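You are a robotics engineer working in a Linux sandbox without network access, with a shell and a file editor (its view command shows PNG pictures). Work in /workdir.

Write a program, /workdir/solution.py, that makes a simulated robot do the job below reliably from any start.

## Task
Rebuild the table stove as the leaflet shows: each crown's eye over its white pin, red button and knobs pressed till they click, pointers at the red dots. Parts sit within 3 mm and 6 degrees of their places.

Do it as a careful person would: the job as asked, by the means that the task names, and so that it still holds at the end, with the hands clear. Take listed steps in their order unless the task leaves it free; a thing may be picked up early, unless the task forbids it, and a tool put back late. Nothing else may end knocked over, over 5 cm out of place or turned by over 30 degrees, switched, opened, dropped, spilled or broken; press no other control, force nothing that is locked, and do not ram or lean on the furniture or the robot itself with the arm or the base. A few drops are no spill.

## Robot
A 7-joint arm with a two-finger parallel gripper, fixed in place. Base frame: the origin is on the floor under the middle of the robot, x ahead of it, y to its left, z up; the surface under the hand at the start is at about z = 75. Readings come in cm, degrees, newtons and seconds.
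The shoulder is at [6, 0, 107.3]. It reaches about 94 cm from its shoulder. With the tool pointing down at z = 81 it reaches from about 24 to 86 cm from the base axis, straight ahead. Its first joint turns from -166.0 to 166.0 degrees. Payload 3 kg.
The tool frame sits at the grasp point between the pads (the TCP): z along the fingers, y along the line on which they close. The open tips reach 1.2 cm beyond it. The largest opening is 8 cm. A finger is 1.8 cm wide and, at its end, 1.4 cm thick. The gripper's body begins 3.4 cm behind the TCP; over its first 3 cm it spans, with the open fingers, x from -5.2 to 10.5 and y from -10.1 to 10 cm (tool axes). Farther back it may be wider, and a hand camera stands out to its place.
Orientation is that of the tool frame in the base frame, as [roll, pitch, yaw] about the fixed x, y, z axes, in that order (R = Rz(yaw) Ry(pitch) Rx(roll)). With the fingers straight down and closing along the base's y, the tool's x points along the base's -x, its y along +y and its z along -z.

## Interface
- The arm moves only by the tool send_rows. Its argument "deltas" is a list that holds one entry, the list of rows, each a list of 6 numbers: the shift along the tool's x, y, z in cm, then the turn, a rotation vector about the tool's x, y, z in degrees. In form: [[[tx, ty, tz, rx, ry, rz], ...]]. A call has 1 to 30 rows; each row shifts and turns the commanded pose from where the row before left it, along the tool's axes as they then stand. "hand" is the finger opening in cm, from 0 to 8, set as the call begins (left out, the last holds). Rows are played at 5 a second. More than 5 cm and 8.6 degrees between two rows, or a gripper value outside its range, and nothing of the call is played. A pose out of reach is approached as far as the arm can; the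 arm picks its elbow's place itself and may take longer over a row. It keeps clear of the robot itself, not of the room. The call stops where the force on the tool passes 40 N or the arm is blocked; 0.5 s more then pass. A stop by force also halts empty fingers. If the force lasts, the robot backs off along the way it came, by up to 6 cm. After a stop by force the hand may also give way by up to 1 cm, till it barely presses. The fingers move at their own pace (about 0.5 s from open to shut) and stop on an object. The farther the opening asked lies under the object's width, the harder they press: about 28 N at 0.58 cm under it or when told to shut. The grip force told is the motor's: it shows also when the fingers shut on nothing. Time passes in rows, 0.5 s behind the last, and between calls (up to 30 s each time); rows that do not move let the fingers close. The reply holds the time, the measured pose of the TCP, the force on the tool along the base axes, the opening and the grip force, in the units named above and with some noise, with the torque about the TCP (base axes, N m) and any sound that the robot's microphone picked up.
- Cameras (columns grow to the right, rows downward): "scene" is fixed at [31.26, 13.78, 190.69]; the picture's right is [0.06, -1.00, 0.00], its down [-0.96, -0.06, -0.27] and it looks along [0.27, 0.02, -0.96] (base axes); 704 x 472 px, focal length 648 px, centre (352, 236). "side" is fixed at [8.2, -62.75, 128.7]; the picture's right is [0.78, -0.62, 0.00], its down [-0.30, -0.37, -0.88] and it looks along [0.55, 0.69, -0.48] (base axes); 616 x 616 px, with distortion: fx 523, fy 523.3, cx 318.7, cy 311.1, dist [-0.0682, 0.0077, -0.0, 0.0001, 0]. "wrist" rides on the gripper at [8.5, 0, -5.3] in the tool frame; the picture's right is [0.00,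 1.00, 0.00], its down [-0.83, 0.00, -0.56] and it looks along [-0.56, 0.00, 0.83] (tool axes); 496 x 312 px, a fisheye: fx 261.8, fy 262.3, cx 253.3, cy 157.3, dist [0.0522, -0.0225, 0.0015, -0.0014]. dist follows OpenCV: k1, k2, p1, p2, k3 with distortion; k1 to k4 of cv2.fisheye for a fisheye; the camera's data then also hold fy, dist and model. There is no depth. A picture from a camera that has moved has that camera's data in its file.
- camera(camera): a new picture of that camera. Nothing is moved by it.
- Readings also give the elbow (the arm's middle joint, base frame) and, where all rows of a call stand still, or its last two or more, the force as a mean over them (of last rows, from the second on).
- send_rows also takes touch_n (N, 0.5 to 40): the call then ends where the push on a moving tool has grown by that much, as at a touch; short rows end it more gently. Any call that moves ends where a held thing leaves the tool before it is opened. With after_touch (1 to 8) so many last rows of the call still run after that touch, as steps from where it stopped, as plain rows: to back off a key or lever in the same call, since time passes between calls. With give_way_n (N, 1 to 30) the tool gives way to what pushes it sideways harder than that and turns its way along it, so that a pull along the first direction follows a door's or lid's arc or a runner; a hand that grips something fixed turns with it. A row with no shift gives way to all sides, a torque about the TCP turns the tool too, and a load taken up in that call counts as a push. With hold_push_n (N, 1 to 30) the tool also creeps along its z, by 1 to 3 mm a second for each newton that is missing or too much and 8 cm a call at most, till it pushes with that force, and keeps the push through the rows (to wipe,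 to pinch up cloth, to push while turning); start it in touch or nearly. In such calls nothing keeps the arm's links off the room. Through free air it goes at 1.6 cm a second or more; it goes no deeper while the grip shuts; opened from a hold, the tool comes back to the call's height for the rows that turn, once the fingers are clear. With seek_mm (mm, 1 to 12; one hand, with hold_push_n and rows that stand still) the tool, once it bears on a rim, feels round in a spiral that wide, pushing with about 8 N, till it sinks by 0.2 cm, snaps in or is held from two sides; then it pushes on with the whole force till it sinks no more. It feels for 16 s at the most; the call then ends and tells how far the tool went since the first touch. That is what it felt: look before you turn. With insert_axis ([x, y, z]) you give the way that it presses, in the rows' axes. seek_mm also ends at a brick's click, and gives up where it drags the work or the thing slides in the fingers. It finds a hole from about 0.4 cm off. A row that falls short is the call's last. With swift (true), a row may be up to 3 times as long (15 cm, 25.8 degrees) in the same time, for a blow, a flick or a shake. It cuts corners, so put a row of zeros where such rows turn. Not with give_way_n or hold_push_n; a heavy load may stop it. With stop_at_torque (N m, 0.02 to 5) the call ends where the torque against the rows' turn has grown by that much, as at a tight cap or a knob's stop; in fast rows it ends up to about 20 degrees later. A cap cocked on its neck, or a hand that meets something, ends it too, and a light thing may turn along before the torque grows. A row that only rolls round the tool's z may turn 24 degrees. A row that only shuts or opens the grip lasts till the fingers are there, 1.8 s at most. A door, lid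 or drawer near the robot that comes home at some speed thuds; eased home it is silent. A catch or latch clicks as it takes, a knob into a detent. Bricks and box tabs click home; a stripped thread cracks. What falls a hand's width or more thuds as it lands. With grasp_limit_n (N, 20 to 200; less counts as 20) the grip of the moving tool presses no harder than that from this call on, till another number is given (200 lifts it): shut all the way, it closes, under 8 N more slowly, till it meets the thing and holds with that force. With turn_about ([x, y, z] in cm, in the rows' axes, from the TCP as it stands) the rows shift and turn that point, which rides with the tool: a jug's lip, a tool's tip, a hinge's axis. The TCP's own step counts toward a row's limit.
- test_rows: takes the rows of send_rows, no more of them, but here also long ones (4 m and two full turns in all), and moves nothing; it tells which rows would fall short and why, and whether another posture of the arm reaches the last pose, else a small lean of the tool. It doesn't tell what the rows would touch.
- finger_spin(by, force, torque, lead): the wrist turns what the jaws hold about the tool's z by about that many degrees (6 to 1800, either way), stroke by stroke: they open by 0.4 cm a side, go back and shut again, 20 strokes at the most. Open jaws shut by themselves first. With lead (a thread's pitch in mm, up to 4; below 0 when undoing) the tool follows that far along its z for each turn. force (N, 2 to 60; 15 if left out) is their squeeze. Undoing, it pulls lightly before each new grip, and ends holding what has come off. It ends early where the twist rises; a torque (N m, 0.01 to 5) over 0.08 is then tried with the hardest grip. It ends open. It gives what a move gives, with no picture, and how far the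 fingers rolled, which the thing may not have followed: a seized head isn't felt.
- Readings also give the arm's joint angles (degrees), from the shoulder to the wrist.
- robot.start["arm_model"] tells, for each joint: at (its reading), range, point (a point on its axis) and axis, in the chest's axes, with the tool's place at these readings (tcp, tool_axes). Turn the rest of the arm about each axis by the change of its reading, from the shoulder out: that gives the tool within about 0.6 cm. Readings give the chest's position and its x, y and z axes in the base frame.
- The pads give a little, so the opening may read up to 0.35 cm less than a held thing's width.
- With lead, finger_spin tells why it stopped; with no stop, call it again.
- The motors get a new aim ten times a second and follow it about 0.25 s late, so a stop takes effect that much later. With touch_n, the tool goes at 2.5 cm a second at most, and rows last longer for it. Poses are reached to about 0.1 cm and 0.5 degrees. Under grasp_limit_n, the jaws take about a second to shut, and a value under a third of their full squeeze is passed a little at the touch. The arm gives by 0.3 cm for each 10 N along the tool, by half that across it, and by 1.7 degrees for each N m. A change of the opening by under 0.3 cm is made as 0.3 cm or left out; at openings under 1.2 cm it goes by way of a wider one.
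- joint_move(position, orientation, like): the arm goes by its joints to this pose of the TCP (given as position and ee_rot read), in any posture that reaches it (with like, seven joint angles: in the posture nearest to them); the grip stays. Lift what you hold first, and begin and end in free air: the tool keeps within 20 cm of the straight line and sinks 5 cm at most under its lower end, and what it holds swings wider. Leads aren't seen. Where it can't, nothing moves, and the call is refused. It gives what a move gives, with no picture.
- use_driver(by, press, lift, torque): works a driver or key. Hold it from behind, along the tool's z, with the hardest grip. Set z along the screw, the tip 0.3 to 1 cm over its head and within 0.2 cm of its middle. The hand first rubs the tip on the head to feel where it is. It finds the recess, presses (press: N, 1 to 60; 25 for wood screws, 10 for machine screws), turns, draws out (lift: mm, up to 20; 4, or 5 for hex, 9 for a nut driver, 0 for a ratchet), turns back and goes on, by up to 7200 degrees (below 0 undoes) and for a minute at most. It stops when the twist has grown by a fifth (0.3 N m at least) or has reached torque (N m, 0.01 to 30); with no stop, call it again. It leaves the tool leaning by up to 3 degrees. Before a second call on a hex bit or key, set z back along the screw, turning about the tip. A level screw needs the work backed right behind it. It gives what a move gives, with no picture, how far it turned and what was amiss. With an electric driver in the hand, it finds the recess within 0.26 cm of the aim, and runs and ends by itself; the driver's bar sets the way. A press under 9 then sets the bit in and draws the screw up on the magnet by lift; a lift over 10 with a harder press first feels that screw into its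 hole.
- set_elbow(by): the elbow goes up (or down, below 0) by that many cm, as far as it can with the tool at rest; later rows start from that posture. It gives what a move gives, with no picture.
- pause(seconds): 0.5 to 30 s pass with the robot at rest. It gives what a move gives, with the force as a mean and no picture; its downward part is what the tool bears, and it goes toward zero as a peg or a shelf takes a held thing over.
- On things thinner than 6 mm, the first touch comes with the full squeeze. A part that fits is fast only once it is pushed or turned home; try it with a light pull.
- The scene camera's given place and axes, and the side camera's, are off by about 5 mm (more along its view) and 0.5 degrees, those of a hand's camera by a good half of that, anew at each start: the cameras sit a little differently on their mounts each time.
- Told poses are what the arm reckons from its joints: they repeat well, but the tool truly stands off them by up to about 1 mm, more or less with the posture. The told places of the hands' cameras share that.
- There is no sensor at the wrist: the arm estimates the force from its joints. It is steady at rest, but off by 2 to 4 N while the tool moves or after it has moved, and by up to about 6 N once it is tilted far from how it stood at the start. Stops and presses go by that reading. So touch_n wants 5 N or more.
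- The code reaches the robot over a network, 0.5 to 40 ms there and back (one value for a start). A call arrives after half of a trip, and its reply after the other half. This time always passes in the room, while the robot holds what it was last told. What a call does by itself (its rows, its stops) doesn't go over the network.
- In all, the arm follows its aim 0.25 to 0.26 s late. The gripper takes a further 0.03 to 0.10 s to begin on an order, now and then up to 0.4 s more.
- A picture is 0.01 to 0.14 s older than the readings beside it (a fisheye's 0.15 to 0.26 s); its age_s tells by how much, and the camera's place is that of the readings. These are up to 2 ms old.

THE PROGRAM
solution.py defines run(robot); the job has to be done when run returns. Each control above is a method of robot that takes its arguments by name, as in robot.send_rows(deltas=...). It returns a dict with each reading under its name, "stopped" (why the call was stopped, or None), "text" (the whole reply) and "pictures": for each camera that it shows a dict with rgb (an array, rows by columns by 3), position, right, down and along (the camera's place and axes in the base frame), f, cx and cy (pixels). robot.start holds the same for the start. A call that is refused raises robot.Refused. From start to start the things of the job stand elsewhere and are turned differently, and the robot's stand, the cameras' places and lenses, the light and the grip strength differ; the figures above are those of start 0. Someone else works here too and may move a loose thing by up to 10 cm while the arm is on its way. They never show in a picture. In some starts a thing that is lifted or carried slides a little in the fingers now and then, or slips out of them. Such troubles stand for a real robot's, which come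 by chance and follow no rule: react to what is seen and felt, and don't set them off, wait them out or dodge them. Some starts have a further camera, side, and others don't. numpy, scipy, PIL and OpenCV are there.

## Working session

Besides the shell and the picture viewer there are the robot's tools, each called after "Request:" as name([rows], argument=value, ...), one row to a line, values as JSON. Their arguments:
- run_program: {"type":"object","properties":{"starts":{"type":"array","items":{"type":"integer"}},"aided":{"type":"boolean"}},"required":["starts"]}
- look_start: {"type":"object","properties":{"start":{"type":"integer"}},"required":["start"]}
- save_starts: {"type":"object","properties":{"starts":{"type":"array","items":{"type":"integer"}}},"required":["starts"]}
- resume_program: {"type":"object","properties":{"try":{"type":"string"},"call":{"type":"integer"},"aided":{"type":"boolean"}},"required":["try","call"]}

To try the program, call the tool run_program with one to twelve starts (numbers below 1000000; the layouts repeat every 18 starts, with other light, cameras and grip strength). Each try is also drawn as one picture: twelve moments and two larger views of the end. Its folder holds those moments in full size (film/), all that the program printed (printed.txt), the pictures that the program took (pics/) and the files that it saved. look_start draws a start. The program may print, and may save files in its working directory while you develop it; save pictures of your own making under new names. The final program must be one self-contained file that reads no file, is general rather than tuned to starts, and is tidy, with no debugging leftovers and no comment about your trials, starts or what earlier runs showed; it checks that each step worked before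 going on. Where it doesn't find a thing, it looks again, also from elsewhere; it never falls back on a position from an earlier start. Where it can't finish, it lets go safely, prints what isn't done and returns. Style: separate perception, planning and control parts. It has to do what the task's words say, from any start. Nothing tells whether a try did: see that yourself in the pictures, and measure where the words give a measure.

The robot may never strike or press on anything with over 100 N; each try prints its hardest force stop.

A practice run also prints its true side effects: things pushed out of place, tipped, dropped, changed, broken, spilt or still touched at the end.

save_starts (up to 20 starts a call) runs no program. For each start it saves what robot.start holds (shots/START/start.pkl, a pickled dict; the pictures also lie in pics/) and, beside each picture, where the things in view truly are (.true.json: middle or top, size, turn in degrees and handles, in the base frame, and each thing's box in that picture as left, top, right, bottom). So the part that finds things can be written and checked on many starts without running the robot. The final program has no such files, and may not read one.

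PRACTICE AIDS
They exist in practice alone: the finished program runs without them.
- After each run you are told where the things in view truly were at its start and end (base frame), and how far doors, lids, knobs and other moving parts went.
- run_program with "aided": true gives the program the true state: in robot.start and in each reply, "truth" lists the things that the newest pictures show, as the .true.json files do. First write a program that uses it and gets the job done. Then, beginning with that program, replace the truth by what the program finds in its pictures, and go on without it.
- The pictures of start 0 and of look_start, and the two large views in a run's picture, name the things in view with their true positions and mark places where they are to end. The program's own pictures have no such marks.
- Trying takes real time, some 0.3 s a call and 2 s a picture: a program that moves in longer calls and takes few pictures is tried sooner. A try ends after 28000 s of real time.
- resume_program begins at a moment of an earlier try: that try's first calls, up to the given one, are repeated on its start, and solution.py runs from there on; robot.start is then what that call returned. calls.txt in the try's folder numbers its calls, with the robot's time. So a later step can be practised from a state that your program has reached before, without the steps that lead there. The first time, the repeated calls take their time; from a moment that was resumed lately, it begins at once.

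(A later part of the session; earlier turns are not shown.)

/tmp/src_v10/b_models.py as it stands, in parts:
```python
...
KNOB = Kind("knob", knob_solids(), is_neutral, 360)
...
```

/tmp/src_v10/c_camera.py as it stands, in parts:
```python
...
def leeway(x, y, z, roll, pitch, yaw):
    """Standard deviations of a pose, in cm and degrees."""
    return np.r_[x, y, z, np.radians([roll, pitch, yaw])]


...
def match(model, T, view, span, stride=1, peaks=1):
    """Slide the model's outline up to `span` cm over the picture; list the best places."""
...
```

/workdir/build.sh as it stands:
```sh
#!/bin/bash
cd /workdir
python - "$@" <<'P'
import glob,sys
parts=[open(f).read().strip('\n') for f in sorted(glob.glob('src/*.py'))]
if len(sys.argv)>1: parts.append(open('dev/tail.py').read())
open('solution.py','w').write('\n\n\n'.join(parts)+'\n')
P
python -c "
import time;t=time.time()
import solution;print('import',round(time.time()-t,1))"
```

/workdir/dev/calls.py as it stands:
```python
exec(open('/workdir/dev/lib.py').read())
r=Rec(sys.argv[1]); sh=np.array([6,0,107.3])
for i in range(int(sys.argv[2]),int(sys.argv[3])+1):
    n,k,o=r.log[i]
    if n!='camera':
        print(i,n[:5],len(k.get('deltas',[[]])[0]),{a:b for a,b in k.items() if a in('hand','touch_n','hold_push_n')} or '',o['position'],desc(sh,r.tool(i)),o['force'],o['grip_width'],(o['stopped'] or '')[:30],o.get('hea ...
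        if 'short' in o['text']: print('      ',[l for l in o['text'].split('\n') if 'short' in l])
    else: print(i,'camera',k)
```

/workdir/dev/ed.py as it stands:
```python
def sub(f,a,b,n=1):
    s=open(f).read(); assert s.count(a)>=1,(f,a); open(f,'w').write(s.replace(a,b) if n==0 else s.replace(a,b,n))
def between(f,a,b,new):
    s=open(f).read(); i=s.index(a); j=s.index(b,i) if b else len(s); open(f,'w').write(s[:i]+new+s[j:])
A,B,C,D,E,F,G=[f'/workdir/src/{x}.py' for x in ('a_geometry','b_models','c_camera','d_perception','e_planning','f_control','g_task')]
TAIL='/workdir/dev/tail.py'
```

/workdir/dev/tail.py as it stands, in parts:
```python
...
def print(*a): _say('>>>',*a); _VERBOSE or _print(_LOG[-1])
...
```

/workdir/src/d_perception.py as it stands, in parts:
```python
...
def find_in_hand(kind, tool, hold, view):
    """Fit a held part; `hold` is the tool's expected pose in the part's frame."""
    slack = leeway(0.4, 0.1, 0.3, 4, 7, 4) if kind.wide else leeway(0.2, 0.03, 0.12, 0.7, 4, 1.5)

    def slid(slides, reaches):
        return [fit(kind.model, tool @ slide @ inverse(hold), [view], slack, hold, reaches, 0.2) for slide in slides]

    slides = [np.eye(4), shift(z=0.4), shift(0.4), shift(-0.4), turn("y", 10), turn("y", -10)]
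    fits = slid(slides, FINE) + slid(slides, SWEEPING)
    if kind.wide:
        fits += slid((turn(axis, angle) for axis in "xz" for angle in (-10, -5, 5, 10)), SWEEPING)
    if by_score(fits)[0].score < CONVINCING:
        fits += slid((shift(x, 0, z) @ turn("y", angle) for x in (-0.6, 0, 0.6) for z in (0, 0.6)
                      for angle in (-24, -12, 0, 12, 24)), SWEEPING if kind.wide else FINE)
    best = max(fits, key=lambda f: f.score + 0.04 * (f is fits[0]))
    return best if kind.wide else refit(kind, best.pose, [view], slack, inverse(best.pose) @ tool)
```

```bash
cd /workdir; grep "right knob" -A3 runs/063_start111/log.txt | grep -v take_stock | cut -c1-200 | tail -30
```

```text
#28 t65   fit in track_board score 0.72 change [0.11 0.02 -0.00 | -0.0 0.0 -0.1]
#28 t65   identify 2 views score 0.71 marks 1.00 (14.34 72.50 76.16 yaw -0.7 lean 0.8)
#28 t65   fit in find_near score 0.71 change [0.00 0.00 -0.04 | -0.0 0.7 -0.2]
--
#310 t468 inspect ==== ['right pan support', 'left knob', 'right knob', 'red button']
#310 t468 plan_grasp right pan support cost 0.0 [4.63 4.63 3.95 | 0.0 0.0 45.0] head -170 lean 0 reach 61.3 bend 44 roll -161
#315 t480   refit score 0.80 marks 0.66 change [-0.05 0.05 -0.02 | -0.2 0.2 0.0]
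#322 t489 find_in_hand score 0.74 change [-0.11 -0.07 0.04 | -0.2 0.2 -0.7] width 0.68
--
#394 t588 examine right knob at [58.6 33.9 76.6] -> True (58.67 33.95 76.23 yaw -75.3 lean 0.0)
#394 t588 is_home right knob False
#394 t588 plan_grasp right knob cost 2.2 [0.25 -0.00 2.72 | 18.8 -0.0 179.0] head 105 lean 12 reach 53.6 bend 31 roll -93
#400 t597   refit score 0.86 marks 0.83 change [0.02 -0.02 -0.01 | -0.0 -0.4 -0.1]
#407 t606 find_in_hand score 0.81 change [0.06 -0.05 -0.11 | 0.6 0.3 1.4] width 3.32
#412 t612 find_in_hand score 0.68 change [0.05 0.01 -0.02 | 0.4 -0.9 1.6] width 3.32
--
#424 t627 insert right knob True left [0.01 0.04 -0.00 | 0.2 0.3 -0.0] head 132 lean 13 reach 45.5 bend 32 roll -108 j7 -102.1
#429 t633   fit in track_stove score 0.71 change [-0.03 0.02 0.01 | 0.0 0.0 0.1]
#429 t633   turn in sits_well score 0.85 marks 0.81 change [0.01 -0.04 -0.01 | -0.0 -1.2 -2.8]
#429 t633 sits_well right knob True 1v [0.01 -0.04 -0.01 | -0.0 -1.2 -2.8] sight 1.00
#429 t633 advance ==== right knob True
#438 t643   fit in track_board score 0.76 change [0.12 0.02 0.00 | 0.0 0.0 0.1]
#438 t643   identify 2 views score 0.70 marks 1.00 (52.65 20.69 75.03 yaw 0.0 lean 0.5)
#438 t643   fit in find_near score 0.70 change [0.00 0.01 0.03 | -0.0 0.0 0.0]
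--
#483 t698 sits_well right knob True 3v [-0.01 -0.02 0.01 | -0.1 0.0 -2.8] sight 1.00
#483 t698   turn in sits_well score 0.73 marks 0.63 change [0.01 -0.00 0.01 | 0.5 -0.2 -0.7]
#483 t698 sits_well left knob True 3v [0.01 -0.00 0.01 | 0.5 -0.2 -0.7] sight 1.00
#483 t698   turn in sits_well score 0.59 marks 0.43 change [-0.04 0.00 0.05 | -0.2 0.1 -0.2]
```

Request:
run_program(starts=[117,118,119,120,121,122,123,124,125])

```text
start 117: the program ran to its end; ended at 646 s after 452 calls; force stops 0; side effects: none; picture: runs/064_start117/film.png
truly, at the start (base frame, cm): cream table stove middle [62.7, 21.0, 80.0], turned -90.0 degrees; steel drip ring middle [56.5, 56.0, 76.9], turned -90.0 degrees; large brass crown middle [77.4, 44.4, 77.2], turned -115.0 degrees; large black burner lid middle [68.2, 44.6, 76.9], turned -90.0 degrees; round pan support middle [73.5, 56.2, 78.5], turned -100.0 degrees; steel drip ring middle [49.7, -15.5, 76.9], turned 30.0 degrees; small brass crown middle [77.4, -2.3, 77.2], turned -65.0 degrees; small black burner lid middle [68.2, -2.6, 76.9], turned -90.0 degrees; round pan support middle [70.9, -15.9, 78.5], turned 102.0 degrees; black stove knob middle [60.5, 44.6, 77.4], turned -60.0 degrees; black stove knob middle [60.5, -2.6, 77.4], turned -120.0 degrees; red spark button middle [55.1, -4.6, 77.1], turned 43.0 degrees
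truly, at the end (base frame, cm): cream table stove middle [62.7, 21.0, 80.0], turned -90.0 degrees; steel drip ring middle [65.0, 29.8, 82.4], turned -168.0 degrees; large brass crown middle [65.6, 29.8, 83.2], turned -90.0 degrees; large black burner lid middle [65.1, 29.8, 84.3], turned -130.0 degrees; round pan support middle [65.1, 29.9, 84.0], turned 0.0 degrees; steel drip ring middle [65.1, 12.2, 82.4], turned 54.0 degrees; small brass crown middle [65.6, 12.3, 83.2], turned -90.0 degrees; small black burner lid middle [65.0, 12.3, 84.3], turned 142.0 degrees; round pan support middle [65.0, 12.3, 84.0], turned 0.0 degrees; black stove knob middle [53.4, 29.8, 83.0], turned -90.0 degrees; black stove knob middle [53.4, 12.2, 83.0], turned -91.0 degrees; red spark button middle [53.4, 21.0, 82.6], turned 106.0 degrees
#452 t646 >>> The stove is rebuilt.

start 118: the program ran to its end; ended at 712 s after 491 calls; force stops 0; side effects: none; picture: runs/064_start118/film.png
truly, at the start (base frame, cm): cream table stove middle [67.7, 16.0, 80.0], turned -90.0 degrees; steel drip ring middle [61.5, 51.0, 76.9], turned -90.0 degrees; large brass crown middle [82.4, 39.4, 77.2], turned -115.0 degrees; large black burner lid middle [73.2, 39.6, 76.9], turned -90.0 degrees; round pan support middle [78.5, 51.2, 78.5], turned -100.0 degrees; steel drip ring middle [53.2, -19.0, 76.8], turned 95.0 degrees; small brass crown middle [83.6, -11.0, 77.2], turned 63.0 degrees; small black burner lid middle [75.7, -9.8, 76.9], turned 15.0 degrees; round pan support middle [77.0, -27.5, 78.0], turned 101.0 degrees; black stove knob middle [65.5, 39.6, 77.4], turned -60.0 degrees; black stove knob middle [64.4, -12.0, 77.4], turned -47.0 degrees; red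 spark button middle [48.8, -8.1, 75.9], turned 102.0 degrees; grey stove board middle [70.7, 16.0, 75.6], turned -90.0 degrees
truly, at the end (base frame, cm): cream table stove middle [67.7, 16.0, 80.0], turned -90.0 degrees; steel drip ring middle [70.0, 24.8, 82.4], turned -160.0 degrees; large brass crown middle [70.6, 24.9, 83.2], turned -89.0 degrees; large black burner lid middle [70.1, 24.8, 84.3], turned -45.0 degrees; round pan support middle [70.2, 24.8, 84.0], turned 0.0 degrees; steel drip ring middle [70.1, 7.1, 82.4], turned 77.0 degrees; small brass crown middle [70.6, 7.3, 83.2], turned -90.0 degrees; small black burner lid middle [70.1, 7.4, 84.3], turned -90.0 degrees; round pan support middle [70.1, 7.3, 84.0], turned -90.0 degrees; black stove knob middle [58.4, 24.8, 83.0], turned -90.0 degrees; black stove knob middle [58.4, 7.2, 83.0], turned -89.0 degrees; red spark button middle [58.4, 16.0, 82.6], turned 109.0 degrees
#491 t712 >>> The stove is rebuilt.

start 119: the program ran to its end; ended at 673 s after 456 calls; force stops 0; side effects: none; picture: runs/064_start119/film.png
truly, at the start (base frame, cm): cream table stove middle [41.7, 47.8, 79.5], turned -122.0 degrees; steel drip ring middle [14.5, 72.5, 76.9], turned -45.0 degrees; large brass crown middle [37.5, 79.0, 77.2], turned -70.0 degrees; large black burner lid middle [30.8, 72.7, 76.9], turned -45.0 degrees; round pan support middle [26.4, 84.6, 78.5], turned -55.0 degrees; steel drip ring middle [67.0, 15.8, 76.9], turned 166.0 degrees; small brass crown middle [70.5, 46.0, 77.2], turned -20.0 degrees; small black burner lid middle [64.2, 39.3, 76.9], turned -45.0 degrees; round pan support middle [84.6, 31.1, 78.0], turned 31.0 degrees; black stove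 knob middle [24.7, 61.9, 77.4], turned -140.0 degrees; black stove knob middle [53.6, 28.3, 77.4], turned 36.0 degrees; red spark button middle [53.0, 20.7, 75.9], turned 82.0 degrees
truly, at the end (base frame, cm): cream table stove middle [41.7, 47.9, 79.5], turned -122.0 degrees; steel drip ring middle [48.3, 53.9, 82.3], turned 106.0 degrees; large brass crown middle [48.9, 53.6, 83.1], turned -122.0 degrees; large black burner lid middle [48.4, 53.9, 84.2], turned 64.0 degrees; round pan support middle [48.4, 53.9, 83.9], turned 58.0 degrees; steel drip ring middle [39.1, 39.0, 81.6], turned -117.0 degrees; small brass crown middle [39.4, 38.7, 82.4], turned -122.0 degrees; small black burner lid middle [39.0, 39.0, 83.5], turned 86.0 degrees; round pan support middle [39.0, 39.1, 83.2], turned -123.0 degrees; black stove knob middle [38.5, 60.2, 82.7], turned -122.0 degrees; black stove knob middle [29.1, 45.3, 82.0], turned -121.0 degrees; red spark button middle [33.8, 52.7, 82.0], turned -173.0 degrees
#456 t673 >>> The stove is rebuilt.

start 120: the program ran to its end; ended at 650 s after 455 calls; force stops 0; side effects: none; picture: runs/064_start120/film.png
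truly, at the start (base frame, cm): cream table stove middle [62.7, 21.0, 80.0], turned -90.0 degrees; steel drip ring middle [56.5, 56.0, 76.9], turned -90.0 degrees; large brass crown middle [77.4, 44.4, 77.2], turned -115.0 degrees; large black burner lid middle [68.2, 44.6, 76.9], turned -90.0 degrees; round pan support middle [73.5, 56.2, 78.5], turned -100.0 degrees; steel drip ring middle [48.9, -16.9, 76.9], turned 178.0 degrees; small brass crown middle [77.4, -2.3, 77.2], turned -65.0 degrees; small black burner lid middle [66.3, -1.3, 76.9], turned -87.0 degrees; round pan support middle [71.5, -21.3, 78.0], turned 96.0 degrees; black stove knob middle [60.5, 44.6, 77.4], turned -60.0 degrees; black stove knob middle [60.5, -2.6, 77.4], turned -120.0 degrees; red spark button middle [43.7, -6.1, 75.9], turned 2.0 degrees
truly, at the end (base frame, cm): cream table stove middle [62.7, 21.0, 80.0], turned -90.0 degrees; steel drip ring middle [65.1, 29.7, 82.4], turned -161.0 degrees; large brass crown middle [65.6, 29.8, 83.2], turned -91.0 degrees; large black burner lid middle [65.1, 29.8, 84.3], turned -63.0 degrees; round pan support middle [65.1, 29.9, 84.0], turned 0.0 degrees; steel drip ring middle [65.1, 12.2, 82.4], turned 148.0 degrees; small brass crown middle [65.7, 12.2, 83.2], turned -90.0 degrees; small black burner lid middle [65.2, 12.2, 84.3], turned 7.0 degrees; round pan support middle [65.1, 12.3, 84.0], turned 0.0 degrees; black stove knob middle [53.4, 29.8, 83.0], turned -90.0 degrees; black stove knob middle [53.4, 12.2, 83.0], turned -90.0 degrees; red spark button middle [53.4, 21.0, 82.6], turned 88.0 degrees
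#455 t650 >>> The stove is rebuilt.

start 121: the program ran to its end; ended at 649 s after 454 calls; force stops 0; side effects: none; picture: runs/064_start121/film.png
truly, at the start (base frame, cm): cream table stove middle [62.7, 21.0, 80.0], turned -90.0 degrees; steel drip ring middle [56.5, 56.0, 76.9], turned -90.0 degrees; large brass crown middle [77.4, 44.4, 77.2], turned -115.0 degrees; large black burner lid middle [68.2, 44.6, 76.9], turned -90.0 degrees; round pan support middle [73.5, 56.2, 78.5], turned -100.0 degrees; steel drip ring middle [49.3, -15.8, 76.9], turned 135.0 degrees; small brass crown middle [77.4, -2.4, 77.2], turned -65.0 degrees; small black burner lid middle [68.2, -2.6, 76.9], turned -90.0 degrees; round pan support middle [73.5, -14.2, 78.5], turned -80.0 degrees; black stove knob middle [60.5, 44.6, 77.4], turned -60.0 degrees; black stove knob middle [60.9, -10.5, 77.4], turned 104.0 degrees; red spark button middle [46.4, -4.1, 75.9], turned 68.0 degrees
truly, at the end (base frame, cm): cream table stove middle [62.7, 21.0, 80.0], turned -90.0 degrees; steel drip ring middle [65.2, 29.8, 82.4], turned -161.0 degrees; large brass crown middle [65.6, 29.8, 83.2], turned -91.0 degrees; large black burner lid middle [65.1, 29.8, 84.3], turned -150.0 degrees; round pan support middle [65.1, 29.8, 84.0], turned 0.0 degrees; steel drip ring middle [65.1, 12.2, 82.4], turned 158.0 degrees; small brass crown middle [65.6, 12.2, 83.2], turned -89.0 degrees; small black burner lid middle [65.1, 12.3, 84.3], turned 164.0 degrees; round pan support middle [65.1, 12.2, 84.0], turned -180.0 degrees; black stove knob middle [53.4, 29.8, 83.0], turned -90.0 degrees; black stove knob middle [53.4, 12.2, 83.0], turned -90.0 degrees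; red spark button middle [53.4, 21.0, 82.6], turned 50.0 degrees
#454 t649 >>> The stove is rebuilt.

start 122: the program ran to its end; ended at 672 s after 461 calls; force stops 0; side effects: none; picture: runs/064_start122/film.png
truly, at the start (base frame, cm): cream table stove middle [55.5, 9.5, 79.4], turned -159.0 degrees; steel drip ring middle [56.5, 46.0, 76.9], turned -90.0 degrees; large brass crown middle [77.4, 34.4, 77.2], turned -115.0 degrees; large black burner lid middle [68.2, 34.6, 76.9], turned -90.0 degrees; round pan support middle [73.5, 46.2, 78.5], turned -100.0 degrees; steel drip ring middle [52.2, -28.4, 76.9], turned -135.0 degrees; small brass crown middle [82.3, -15.0, 77.2], turned -57.0 degrees; small black burner lid middle [68.2, -12.6, 76.9], turned -90.0 degrees; round pan support middle [74.2, -31.0, 78.0], turned 106.0 degrees; black stove knob middle [60.5, 34.6, 77.4], turned -60.0 degrees; black stove knob middle [60.5, -12.6, 77.4], turned -120.0 degrees; red spark button middle [53.3, -15.2, 77.1], turned 10.0 degrees
truly, at the end (base frame, cm): cream table stove middle [55.5, 9.5, 79.4], turned -159.0 degrees; steel drip ring middle [64.4, 10.4, 82.2], turned 127.0 degrees; large brass crown middle [64.6, 9.9, 83.0], turned -159.0 degrees; large black burner lid middle [64.3, 10.5, 84.1], turned 172.0 degrees; round pan support middle [64.3, 10.3, 83.8], turned 21.0 degrees; steel drip ring middle [48.0, 4.0, 81.5], turned -71.0 degrees; small brass crown middle [48.2, 3.6, 82.3], turned -159.0 degrees; small black burner lid middle [47.9, 4.0, 83.4], turned -26.0 degrees; round pan support middle [47.9, 4.1, 83.1], turned -159.0 degrees; black stove knob middle [60.2, 21.3, 82.7], turned -159.0 degrees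; black stove knob middle [43.8, 15.0, 82.0], turned -159.0 degrees; red spark button middle [52.0, 18.1, 82.0], turned 46.0 degrees
#461 t672 >>> The stove is rebuilt.

start 123: the program ran to its end; ended at 1156 s after 732 calls; force stops 0; side effects: none; picture: runs/064_start123/film.png
truly, at the start (base frame, cm): cream table stove middle [62.7, 21.0, 80.0], turned -90.0 degrees; steel drip ring middle [56.5, 56.0, 76.9], turned -90.0 degrees; large brass crown middle [77.4, 44.4, 77.2], turned -115.0 degrees; large black burner lid middle [68.2, 44.6, 76.9], turned -90.0 degrees; round pan support middle [73.5, 56.2, 78.5], turned -100.0 degrees; steel drip ring middle [48.5, -18.9, 76.6], turned -17.0 degrees; small brass crown middle [77.4, -2.4, 77.2], turned -65.0 degrees; small black burner lid middle [68.2, -2.6, 76.9], turned -90.0 degrees; round pan support middle [77.8, -22.6, 78.0], turned -68.0 degrees; black stove knob middle [60.5, 44.6, 77.4], turned -60.0 degrees; black stove knob middle [61.5, -9.2, 77.4], turned 6.0 degrees; red spark button middle [53.5, -4.9, 77.1], turned -132.0 degrees
truly, at the end (base frame, cm): cream table stove middle [62.7, 21.0, 80.0], turned -90.0 degrees; steel drip ring middle [65.1, 29.7, 82.4], turned -174.0 degrees; large brass crown middle [65.6, 29.8, 83.2], turned -89.0 degrees; large black burner lid middle [65.1, 29.8, 84.3], turned -165.0 degrees; round pan support middle [65.1, 29.8, 84.0], turned 0.0 degrees; steel drip ring middle [65.1, 12.1, 82.4], turned -34.0 degrees; small brass crown middle [65.7, 12.2, 83.2], turned -89.0 degrees; small black burner lid middle [65.3, 12.2, 84.3], turned -14.0 degrees; round pan support middle [65.1, 12.2, 84.0], turned -90.0 degrees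; black stove knob middle [53.4, 29.8, 83.0], turned -90.0 degrees; black stove knob middle [53.4, 12.2, 83.0], turned -90.0 degrees; red spark button middle [53.4, 21.0, 82.6], turned -75.0 degrees
#143 t228 >>> The small crown: the fingers did not close on it.
#413 t648 >>> The right pan support: the fingers did not close on the cloth.
#732 t1156 >>> The stove is rebuilt.

start 124: the program ran to its end; ended at 641 s after 446 calls; force stops 0; side effects: none; picture: runs/064_start124/film.png
truly, at the start (base frame, cm): cream table stove middle [56.3, 15.7, 79.4], turned -15.0 degrees; steel drip ring middle [56.5, 51.0, 76.9], turned -90.0 degrees; large brass crown middle [77.4, 39.4, 77.2], turned -115.0 degrees; large black burner lid middle [68.2, 39.6, 76.9], turned -90.0 degrees; round pan support middle [73.5, 51.2, 78.5], turned -100.0 degrees; steel drip ring middle [49.8, -19.7, 76.9], turned 60.0 degrees; small brass crown middle [78.0, -10.0, 77.2], turned 22.0 degrees; small black burner lid middle [68.2, -7.6, 76.9], turned -90.0 degrees; round pan support middle [73.8, -23.6, 78.5], turned 18.0 degrees; black stove knob middle [59.6, 37.5, 77.4], turned 110.0 degrees; black stove knob middle [57.3, -8.2, 77.4], turned -100.0 degrees; red spark button middle [53.2, -7.6, 77.1], turned -90.0 degrees; grey stove board middle [65.7, 16.0, 75.6], turned -90.0 degrees
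truly, at the end (base frame, cm): cream table stove middle [56.3, 15.7, 79.4], turned -15.0 degrees; steel drip ring middle [48.3, 20.3, 81.5], turned -163.0 degrees; large brass crown middle [48.4, 20.8, 82.3], turned -15.0 degrees; large black burner lid middle [48.1, 20.3, 83.4], turned -78.0 degrees; round pan support middle [48.3, 20.3, 83.1], turned 75.0 degrees; steel drip ring middle [65.4, 15.8, 82.2], turned -105.0 degrees; small brass crown middle [65.4, 16.3, 83.0], turned -15.0 degrees; small black burner lid middle [65.2, 15.9, 84.1], turned 141.0 degrees; round pan support middle [65.3, 15.8, 83.8], turned -15.0 degrees; black stove knob middle [45.2, 9.0, 82.0], turned -14.0 degrees; black stove knob middle [62.2, 4.5, 82.7], turned -15.0 degrees; red spark button middle [53.7, 6.7, 82.0], turned -137.0 degrees
#446 t641 >>> The stove is rebuilt.

start 125: the program ran to its end; ended at 703 s after 463 calls; force stops 0; side effects: none; picture: runs/064_start125/film.png
truly, at the start (base frame, cm): cream table stove middle [62.7, 21.0, 80.0], turned -90.0 degrees; steel drip ring middle [56.5, 56.0, 76.9], turned -90.0 degrees; large brass crown middle [77.4, 44.4, 77.2], turned -115.0 degrees; large black burner lid middle [68.2, 44.6, 76.9], turned -90.0 degrees; round pan support middle [73.5, 56.2, 78.5], turned -100.0 degrees; steel drip ring middle [53.2, -23.3, 76.7], turned 41.0 degrees; small brass crown middle [77.4, -2.3, 77.2], turned -65.0 degrees; small black burner lid middle [68.2, -2.6, 76.9], turned -90.0 degrees; round pan support middle [75.0, -21.6, 78.0], turned 35.0 degrees; black stove knob middle [60.5, 44.6, 77.4], turned -60.0 degrees; black stove knob middle [60.5, -2.6, 77.4], turned -120.0 degrees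; red spark button middle [45.9, -11.8, 75.9], turned -49.0 degrees
truly, at the end (base frame, cm): cream table stove middle [62.7, 21.0, 80.0], turned -90.0 degrees; steel drip ring middle [65.1, 29.7, 82.4], turned -168.0 degrees; large brass crown middle [65.6, 29.8, 83.2], turned -88.0 degrees; large black burner lid middle [65.1, 29.8, 84.3], turned -153.0 degrees; round pan support middle [65.1, 29.8, 84.0], turned 0.0 degrees; steel drip ring middle [65.0, 12.1, 82.4], turned -79.0 degrees; small brass crown middle [65.7, 12.2, 83.2], turned -90.0 degrees; small black burner lid middle [65.1, 12.2, 84.3], turned -1.0 degrees; round pan support middle [65.1, 12.3, 84.0], turned -90.0 degrees; black stove knob middle [53.4, 29.8, 83.0], turned -90.0 degrees; black stove knob middle [53.4, 12.2, 83.0], turned -90.0 degrees; red spark button middle [53.4, 21.0, 82.6], turned -33.0 degrees
#463 t703 >>> The stove is rebuilt.
```

```bash
cd /workdir; python - <<'P'
import glob,re
import numpy as np
rows=[]
for f in sorted(glob.glob('runs/0[56]*/log.txt')):
    cur=None; acc=0
    for l in open(f):
        m=re.match(r'#(\d+) t\d+ plan_grasp (.*?) cost (\S+)',l)
        if m: cur=m.group(2); acc=0; w=0; done=False
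        m=re.match(r'#(\d+) t\d+ find_in_hand score (\S+) change \[(.*?)\|(.*?)\] width (\S+)',l)
        if m and cur: acc+=float(m.group(4).split()[2]); w=float(m.group(5))
        m=re.match(r'#(\d+) t\d+ sits_well (.*?) (True|False) \dv \[(.*?)\|(.*?)\]',l)
        if m and cur==m.group(2) and not done and ('knob' in cur or 'crown' in cur):
            done=True; rows.append((cur,w,acc,float(m.group(5).split()[2]),f.split('/')[1]))
for name,sel in (('knob across',lambda r:'knob' in r[0] and r[1]<2),('knob along',lambda r:'knob' in r[0] and r[1]>2),('crown',lambda r:'crown' in r[0])):
    a=np.array([(r[2],r[3]) for r in rows if sel(r)]); print(name,len(a),'std',a.std(0).round(2),'max',np.abs(a).max(0),'corr',np.corrcoef(a.T)[0,1].round(2), 'std if unmeasured',(a[:,1]+a[:,0]).std().round(2))
    print('   ',[(round(r[2],1),r[3],r[4]) for r in rows if sel(r) and abs(r[3])>1.8])
P
grep -h ">>>" runs/05[3-9]*/log.txt runs/06*/log.txt | sed 's/^#[0-9]* t[0-9]* >>> //' | sort | uniq -c | sort -rn
```

```text
knob across 37 std [0.34 0.66] max [0.9 1.8] corr -0.03 std if unmeasured 0.74
    []
knob along 39 std [0.56 0.57] max [2.9 2.8] corr -0.72 std if unmeasured 0.42
    [(2.9, -2.8, '063_start111')]
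crown 84 std [1.23 0.9 ] max [5.5 3.4] corr -0.01 std if unmeasured 1.52
    [(0.1, 2.7, '054_start22'), (1.0, -2.9, '054_start24'), (-0.8, 2.0, '064_start119'), (-1.1, 2.2, '064_start121'), (-0.8, -3.4, '064_start122'), (0.1, -2.1, '064_start124'), (0.1, 1.9, '064_start125')]
     37 The stove is rebuilt.
      5 The right pan support: the cloth is out of reach.
      5 The right pan support: it is not to be seen.
      5 The large crown: it is not to be seen.
      4 The left knob: it can't be seated as it is held.
      3 The left pan support: the cloth is out of reach.
      3 FREE after 2
      2 The right pan support: the fingers did not close on the cloth.
      2 The right pan support: the arm fell short of its goal.
      2 The left drip ring: it is no longer where it was.
      2 The large lid: it slipped out of the fingers.
      2 The large lid: it is no longer where it was.
      2 Stopped: too many attempts have failed.
      1 []
      1 The small crown: the fingers did not close on it.
      1 The small crown: it slipped out of the fingers.
      1 The small crown: it is no longer where it was.
      1 The small crown: it does not sit right.
      1 The right pan support: there is no free way.
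      1 The right pan support: the stove is not where it was seen.
      1 The right pan support: it slipped out of the fingers.
      1 The right pan support: it is no longer where it was.
      1 The right pan support: it does not sit in the fingers as it should.
      1 The right knob: it is no longer where it was.
      1 The right drip ring: it does not come away.
      1 The left pan support: the arm fell short of its goal.
      1 The left pan support: it slipped out of the fingers.
      1 The left pan support: it is no longer where it was.
      1 The left drip ring: it slipped out of the fingers.
      1 Stopped: a cloth is caught fast on the left pan support.
      1 Not done: the right pan support is not on its seat; the left knob is not on its seat; the right knob is not on its seat; the red button is not on its seat; a cloth is not back in its place.
      1 Not done: the left pan support is not on its seat; the right pan support is not on its seat; the left knob is not on its seat; the right knob is not on its seat; the red button is not on its seat; a cloth is not back in its place.
      1 Not done: the large crown is not on its seat; the large lid is not on its seat; the left pan support is not on its seat; the right pan support is not on its seat; the left knob is not on its seat; the right knob is not on its seat; the red button is not on its seat.
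      1 Letting go: it slipped out of the fingers.
      1 FREE after 4
      1 FREE after 3
```

```bash
cd /workdir; f(){ grep -v "  fit in\|  identify\|turn in\|is_home\|sits_well\|candidates\|find_snag\|swing_to\|draw_in" runs/$1/log.txt | awk -F'[# ]' -v a=$2 -v b=$3 '$2>=a && $2<b' | cut -c1-${4:-170}; }; f 064_start123 125 175; python dev/calls.py 064_start123 136 146; echo; f 063_start115 270 640 | grep -v "!\|advance\|find_in_hand"
```

```text
#129 t209 advance ==== large crown True
#135 t217 examine small crown at [76.9 -2.5 77.2] -> True (76.88 -2.57 76.24 yaw -65.3 lean 0.2)
#135 t217 plan_grasp small crown cost 0.0 [0.00 0.00 2.35 | -0.0 -0.0 -125.0] head 170 lean 0 reach 62.6 bend 44 roll -172
#140 t223   refit score 0.74 marks 0.60 change [-0.01 0.07 0.00 | 0.3 0.1 0.1]
#143 t228 >>> The small crown: the fingers did not close on it.
#153 t239 examine small crown at [76.9 -2.5 77.3] -> False (76.94 -2.53 76.24 yaw -65.2 lean 0.5)
#155 t246 take_stock small crown (77.67 3.50 76.20 yaw -68.8 lean 0.0); large lid (68.16 44.70 76.20 yaw -0.0 lean 0.0); small lid (68.17 -2.49 76.20 yaw 0.0 lean 0.0); l
#161 t264 examine small crown at [77.7  3.5 77.2] -> True (77.67 3.52 76.19 yaw -67.9 lean 0.3)
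#161 t264 plan_grasp small crown cost 0.0 [-0.04 -0.08 2.35 | 4.0 2.6 -114.9] head 177 lean 4 reach 62.0 bend 38 roll -174
#166 t273   refit score 0.75 marks 0.62 change [0.08 0.03 0.04 | 0.2 -0.3 0.4]
#172 t281 find_in_hand score 0.79 change [-0.01 0.00 0.17 | -1.4 -0.6 -1.1] width 4.11
136 send_ 4 {'hand': 5.000000000000001} [77.89, -3.38, 88.17] head 135 lean 0 reach 63.2 bend 53 swiv 0 roll -138 [-0.2, -0.5, -1.2] 4.98   
137 send_ 5  [76.82, -2.56, 87.11] head 170 lean 0 reach 62.0 bend 51 swiv 0 roll -172 [0.0, -0.7, -0.2] 4.98   
138 send_ 4  [76.95, -2.54, 82.52] head 169 lean 0 reach 62.3 bend 47 swiv 0 roll -172 [-0.1, -1.6, -0.4] 4.98   
139 send_ 3  [76.93, -2.55, 82.52] head 169 lean 0 reach 62.2 bend 47 swiv 0 roll -172 [0.0, -1.7, -0.5] 4.98   
140 camera {'camera': 'wrist'}
141 send_ 1  [76.87, -2.57, 81.01] head 170 lean 0 reach 62.3 bend 45 swiv 0 roll -172 [-0.4, -0.3, 0.6] 4.98   
142 send_ 10 {'touch_n': 7.0} [76.83, -2.58, 78.55] head 170 lean 0 reach 62.6 bend 44 swiv 0 roll -172 [1.1, -1.6, -0.9] 4.98   
143 send_ 4 {'hand': 0.0} [76.83, -2.58, 78.56] head 170 lean 0 reach 62.6 bend 44 swiv 0 roll -172 [1.1, -1.5, -0.9] 0.0   
144 send_ 4 {'hand': 1.3} [76.83, -2.58, 78.56] head 170 lean 0 reach 62.6 bend 44 swiv 0 roll -172 [1.2, -1.5, -0.9] 1.3   
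145 send_ 4  [76.83, -2.56, 82.57] head 170 lean 0 reach 62.1 bend 47 swiv 0 roll -172 [-0.9, 0.3, -1.3] 1.3   
146 send_ 4 {'hand': 8.0} [76.84, -2.56, 82.57] head 170 lean 0 reach 62.1 bend 47 swiv 0 roll -172 [-0.8, 0.3, -1.2] 8.0   

#270 t423 look_at_cloth [91.  52.9 76.7] area 348 home None
#276 t433 find_table_edge 0.81 (23.53 52.66 74.89 yaw -89.7 lean 0.0) [-0.00 0.97 -0.08 | -0.0 0.0 0.1]
#276 t433 plan_grasp left pan support NONE
#276 t433 plan_grasp left pan support NONE
#276 t433 plan_grasp left pan support cost 1.0 [4.74 4.74 4.16 | -11.8 28.4 43.9] head -166 lean 25 reach 68.9 bend 35 roll -138
#281 t441   refit score 0.66 marks 0.54 change [0.04 0.03 -0.03 | 0.3 -0.1 -0.0]
#303 t478 examine left pan support at [40.3 52.2 77.1] -> True (40.32 52.19 75.13 yaw 135.5 lean 0.8)
#309 t485 look_at_cloth [50.8 53.7 76.7] area 353 home [91.  52.9 76.7]
#309 t485 plan_grasp left pan support cost 0.0 [4.66 4.66 4.02 | -2.4 5.7 45.0] head 90 lean 7 reach 61.6 bend 49 roll -27
#314 t492   refit score 0.62 marks 0.52 change [0.02 -0.03 -0.07 | 0.2 0.2 0.1]
#336 t527 examine left pan support at [26.9 52.6 76. ] -> True (27.23 52.71 74.43 yaw -1.2 lean 18.7)
#342 t537 look_at_cloth [33.6 57.9 76.7] area 286 home [91.  52.9 76.7]
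#342 t537 plan_pinch (41.69 57.72 77.00 yaw 6.5 lean 180.0) head 0 lean 0 reach 59.8 bend 38 roll 58
#348 t553 pinch_up [41.76, 57.8, 76.38] [0.2, -1.6, 8.5] width 0.31
#348 t553 plan_pull 10 (38.21 56.02 77.90 yaw 0.0 lean 180.0) head -120 lean 0 reach 56.5 bend 35 roll -180 -> (61.53 57.93 80.94 yaw -133.8 lean 171.0) head -134 lean 9 
#371 t589    tug 0.34 38.1:1 39.0:1 39.6:0 40.4:1 41.2:2 41.8:2 42.6:2 43.4:-0 44.1:3 44.9:1 45.5:4 46.3:4 46.9:8 47.7:10 48.6:10 49.1:14 50.5:6 50.7:8 51.3:12 52.0:18 53
#381 t608 examine left pan support at [26.6 52.7 76.3] -> True (27.88 52.40 74.09 yaw 89.2 lean 11.4)
#387 t619 look_at_cloth [43.3 54.7 76.7] area 374 home [91.  52.9 76.7]
#387 t619 plan_pinch (43.64 53.95 77.00 yaw -90.0 lean 180.0) head 0 lean 0 reach 57.8 bend 36 roll 55
#393 t639 pinch_up [43.65, 54.03, 76.44] [-0.1, -2.5, 7.0] width 0.5
#393 t639 plan_pull 10 (39.65 53.97 77.90 yaw 0.0 lean 180.0) head -122 lean 0 reach 55.5 bend 34 roll -180 -> (63.03 54.91 80.94 yaw -136.1 lean 174.0) head -136 lean 6 
#413 t671    tug 0.38 38.7:21 40.3:21 41.9:6 41.9:6 42.5:8 43.1:12 43.8:21 45.2:5 45.7:11 46.1:15 47.1:12 47.8:14 48.3:20 48.8:28 50.0:30 52.2:1 51.5:0 52.3:0 53.0:-1
#423 t690 examine left pan support at [27.5 52.4 76.1] -> False (27.88 52.40 74.09 yaw 89.2 lean 11.4)
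#426 t703 take_stock left pan support (75.46 -28.10 75.75 yaw 8.8 lean 7.6); right pan support None; left knob (60.41 34.67 76.20 yaw -59.8 lean 0.2); right knob (49.84 -
#432 t725 examine left pan support at [ 75.5 -28.4  77.8] -> True (75.30 -28.31 75.66 yaw 9.0 lean 7.1)
#439 t738 look_at_cloth [34.9 51.3 76.7] area 411 home [91.  52.9 76.7]
#439 t738 plan_cloth_release (76.50 52.50 79.50 yaw -143.3 lean 144.0) head -143 lean 36 reach 70.5 bend 18 roll -180
#445 t756 pinch_up [35.04, 51.46, 79.42] [2.8, -1.9, 8.2] width 0.15
#461 t795 examine left pan support at [ 75.3 -28.6  77.7] -> True (75.27 -28.30 75.68 yaw 9.0 lean 7.3)
#464 t804 look_at_cloth [73.  53.  76.7] area 309 home [91.  52.9 76.7]
#464 t804 plan_cloth_release (76.73 52.97 79.50 yaw -143.2 lean 141.0) head -143 lean 39 reach 70.6 bend 15 roll -180
#464 t804 rake_stroke (53.77 53.02 77.09 yaw -0.1 lean 7.0) -> (82.47 52.96 75.89 yaw -0.1 lean 7.0)
#464 t804 plan_grasp left pan support cost 2.4 [4.75 4.75 4.17 | -42.1 -17.4 -129.5] head -38 lean 31 reach 64.7 bend 19 roll 19
#469 t816   refit score 0.70 marks 0.70 change [-0.06 -0.06 -0.02 | 0.1 0.3 -0.0]
#473 t823 >>> The left pan support: it slipped out of the fingers.
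#482 t834 examine left pan support at [ 75.3 -28.3  78.2] -> True (74.50 -27.76 76.27 yaw 6.6 lean 9.7)
#492 t853 inspect ==== ['left pan support', 'right pan support', 'left knob', 'right knob', 'red button']
#495 t859 look_at_cloth [73.2 53.  76.7] area 318 home [91.  52.9 76.7]
#495 t859 plan_cloth_release (76.02 52.99 79.50 yaw -142.9 lean 144.0) head -143 lean 36 reach 70.4 bend 18 roll -180
#495 t859 rake_stroke (53.45 53.07 77.09 yaw -0.2 lean 7.0) -> (82.85 52.97 75.89 yaw -0.2 lean 7.0)
#495 t859 plan_grasp left pan support NONE
#495 t859 plan_grasp left pan support cost 2.0 [4.74 4.74 4.16 | -35.2 -14.6 -131.2] head -41 lean 31 reach 64.4 bend 19 roll 20
#500 t871   refit score 0.73 marks 0.75 change [-0.05 -0.05 -0.03 | -0.2 0.2 0.1]
#513 t911 plan_set_down (41.77 52.64 75.00 yaw -75.0 lean 0.0) head 150 lean 30 reach 59.7 bend 55 roll -131
#529 t941 examine left pan support at [41.8 52.6 77. ] -> True (42.04 52.80 75.06 yaw -77.7 lean 0.2)
#535 t949 look_at_cloth [86.8 54.5 76.7] area 302 home [91.  52.9 76.7]
#535 t949 plan_cloth_release False
#535 t949 rake_stroke (70.21 60.94 77.09 yaw -21.1 lean 7.0) -> (82.62 56.16 75.89 yaw -21.1 lean 7.0)
#535 t949 plan_grasp left pan support NONE
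#535 t949 plan_grasp left pan support NONE
#535 t949 plan_grasp left pan support cost 1.4 [4.75 4.75 4.17 | -14.1 34.1 43.5] head -33 lean 36 reach 60.2 bend 59 roll 47
#540 t959   refit score 0.74 marks 0.60 change [0.04 -0.03 -0.05 | 0.4 0.1 -0.0]
#553 t990 plan_set_down (41.76 55.61 75.00 yaw -60.0 lean 0.0) head -15 lean 36 reach 66.9 bend 75 roll 44
#569 t1019 examine left pan support at [41.8 55.6 77. ] -> True (41.46 55.22 75.04 yaw 34.1 lean 0.2)
#572 t1024 look_at_cloth [89.5 52.3 76.7] area 289 home [91.  52.9 76.7]
#578 t1032 examine left pan support at [41.5 55.2 77.1] -> True (41.48 55.24 75.05 yaw 34.0 lean 0.1)
#587 t1047 inspect ==== ['left pan support', 'right pan support', 'left knob', 'right knob', 'red button']
#587 t1047 plan_grasp left pan support cost 0.0 [4.63 4.63 3.95 | 0.0 0.0 45.0] head 79 lean 0 reach 63.5 bend 46 roll -20
#592 t1057   refit score 0.76 marks 0.64 change [0.02 -0.01 -0.04 | 0.3 -0.0 0.0]
#612 t1091 insert left pan support True left [0.00 0.00 -0.01 | -0.1 0.3 0.1] head 42 lean 3 reach 51.6 bend 35 roll -17 j7 -13.0
#619 t1103 take_stock right pan support (27.53 49.86 74.54 yaw 0.6 lean 12.2); left knob (60.41 34.66 76.20 yaw -59.1 lean 0.1); right knob (49.84 -12.61 76.20 yaw 175.6 
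#628 t1131 examine right pan support at [27.1 49.9 76.5] -> True (27.58 49.99 74.05 yaw 0.6 lean 11.9)
#628 t1131 plan_grasp right pan support cost 0.0 [4.66 4.66 4.02 | -2.4 5.7 45.0] head 45 lean 9 reach 52.5 bend 33 roll 35
#633 t1139   refit score 0.79 marks 0.72 change [0.03 -0.03 -0.04 | 0.2 0.1 0.1]
```

```bash
cd /workdir; cat > /tmp/e.py <<'P'
exec(open('/workdir/dev/ed.py').read())
sub(D,'''    slack = leeway(0.4, 0.1, 0.3, 4, 7, 4) if kind.wide else leeway(0.2, 0.03, 0.12, 0.7, 4, 1.5)
''','''    spin = 0.5 if kind is KNOB else 1.5  # a knob's bar lies flat against the pads
    slack = leeway(0.4, 0.1, 0.3, 4, 7, 4) if kind.wide else leeway(0.2, 0.03, 0.12, 0.7, 4, spin)
''')
P
python /tmp/e.py; ./build.sh dev; rm -rf /tmp/src_v11; cp -r src /tmp/src_v11
```

```text
import 0.6
```

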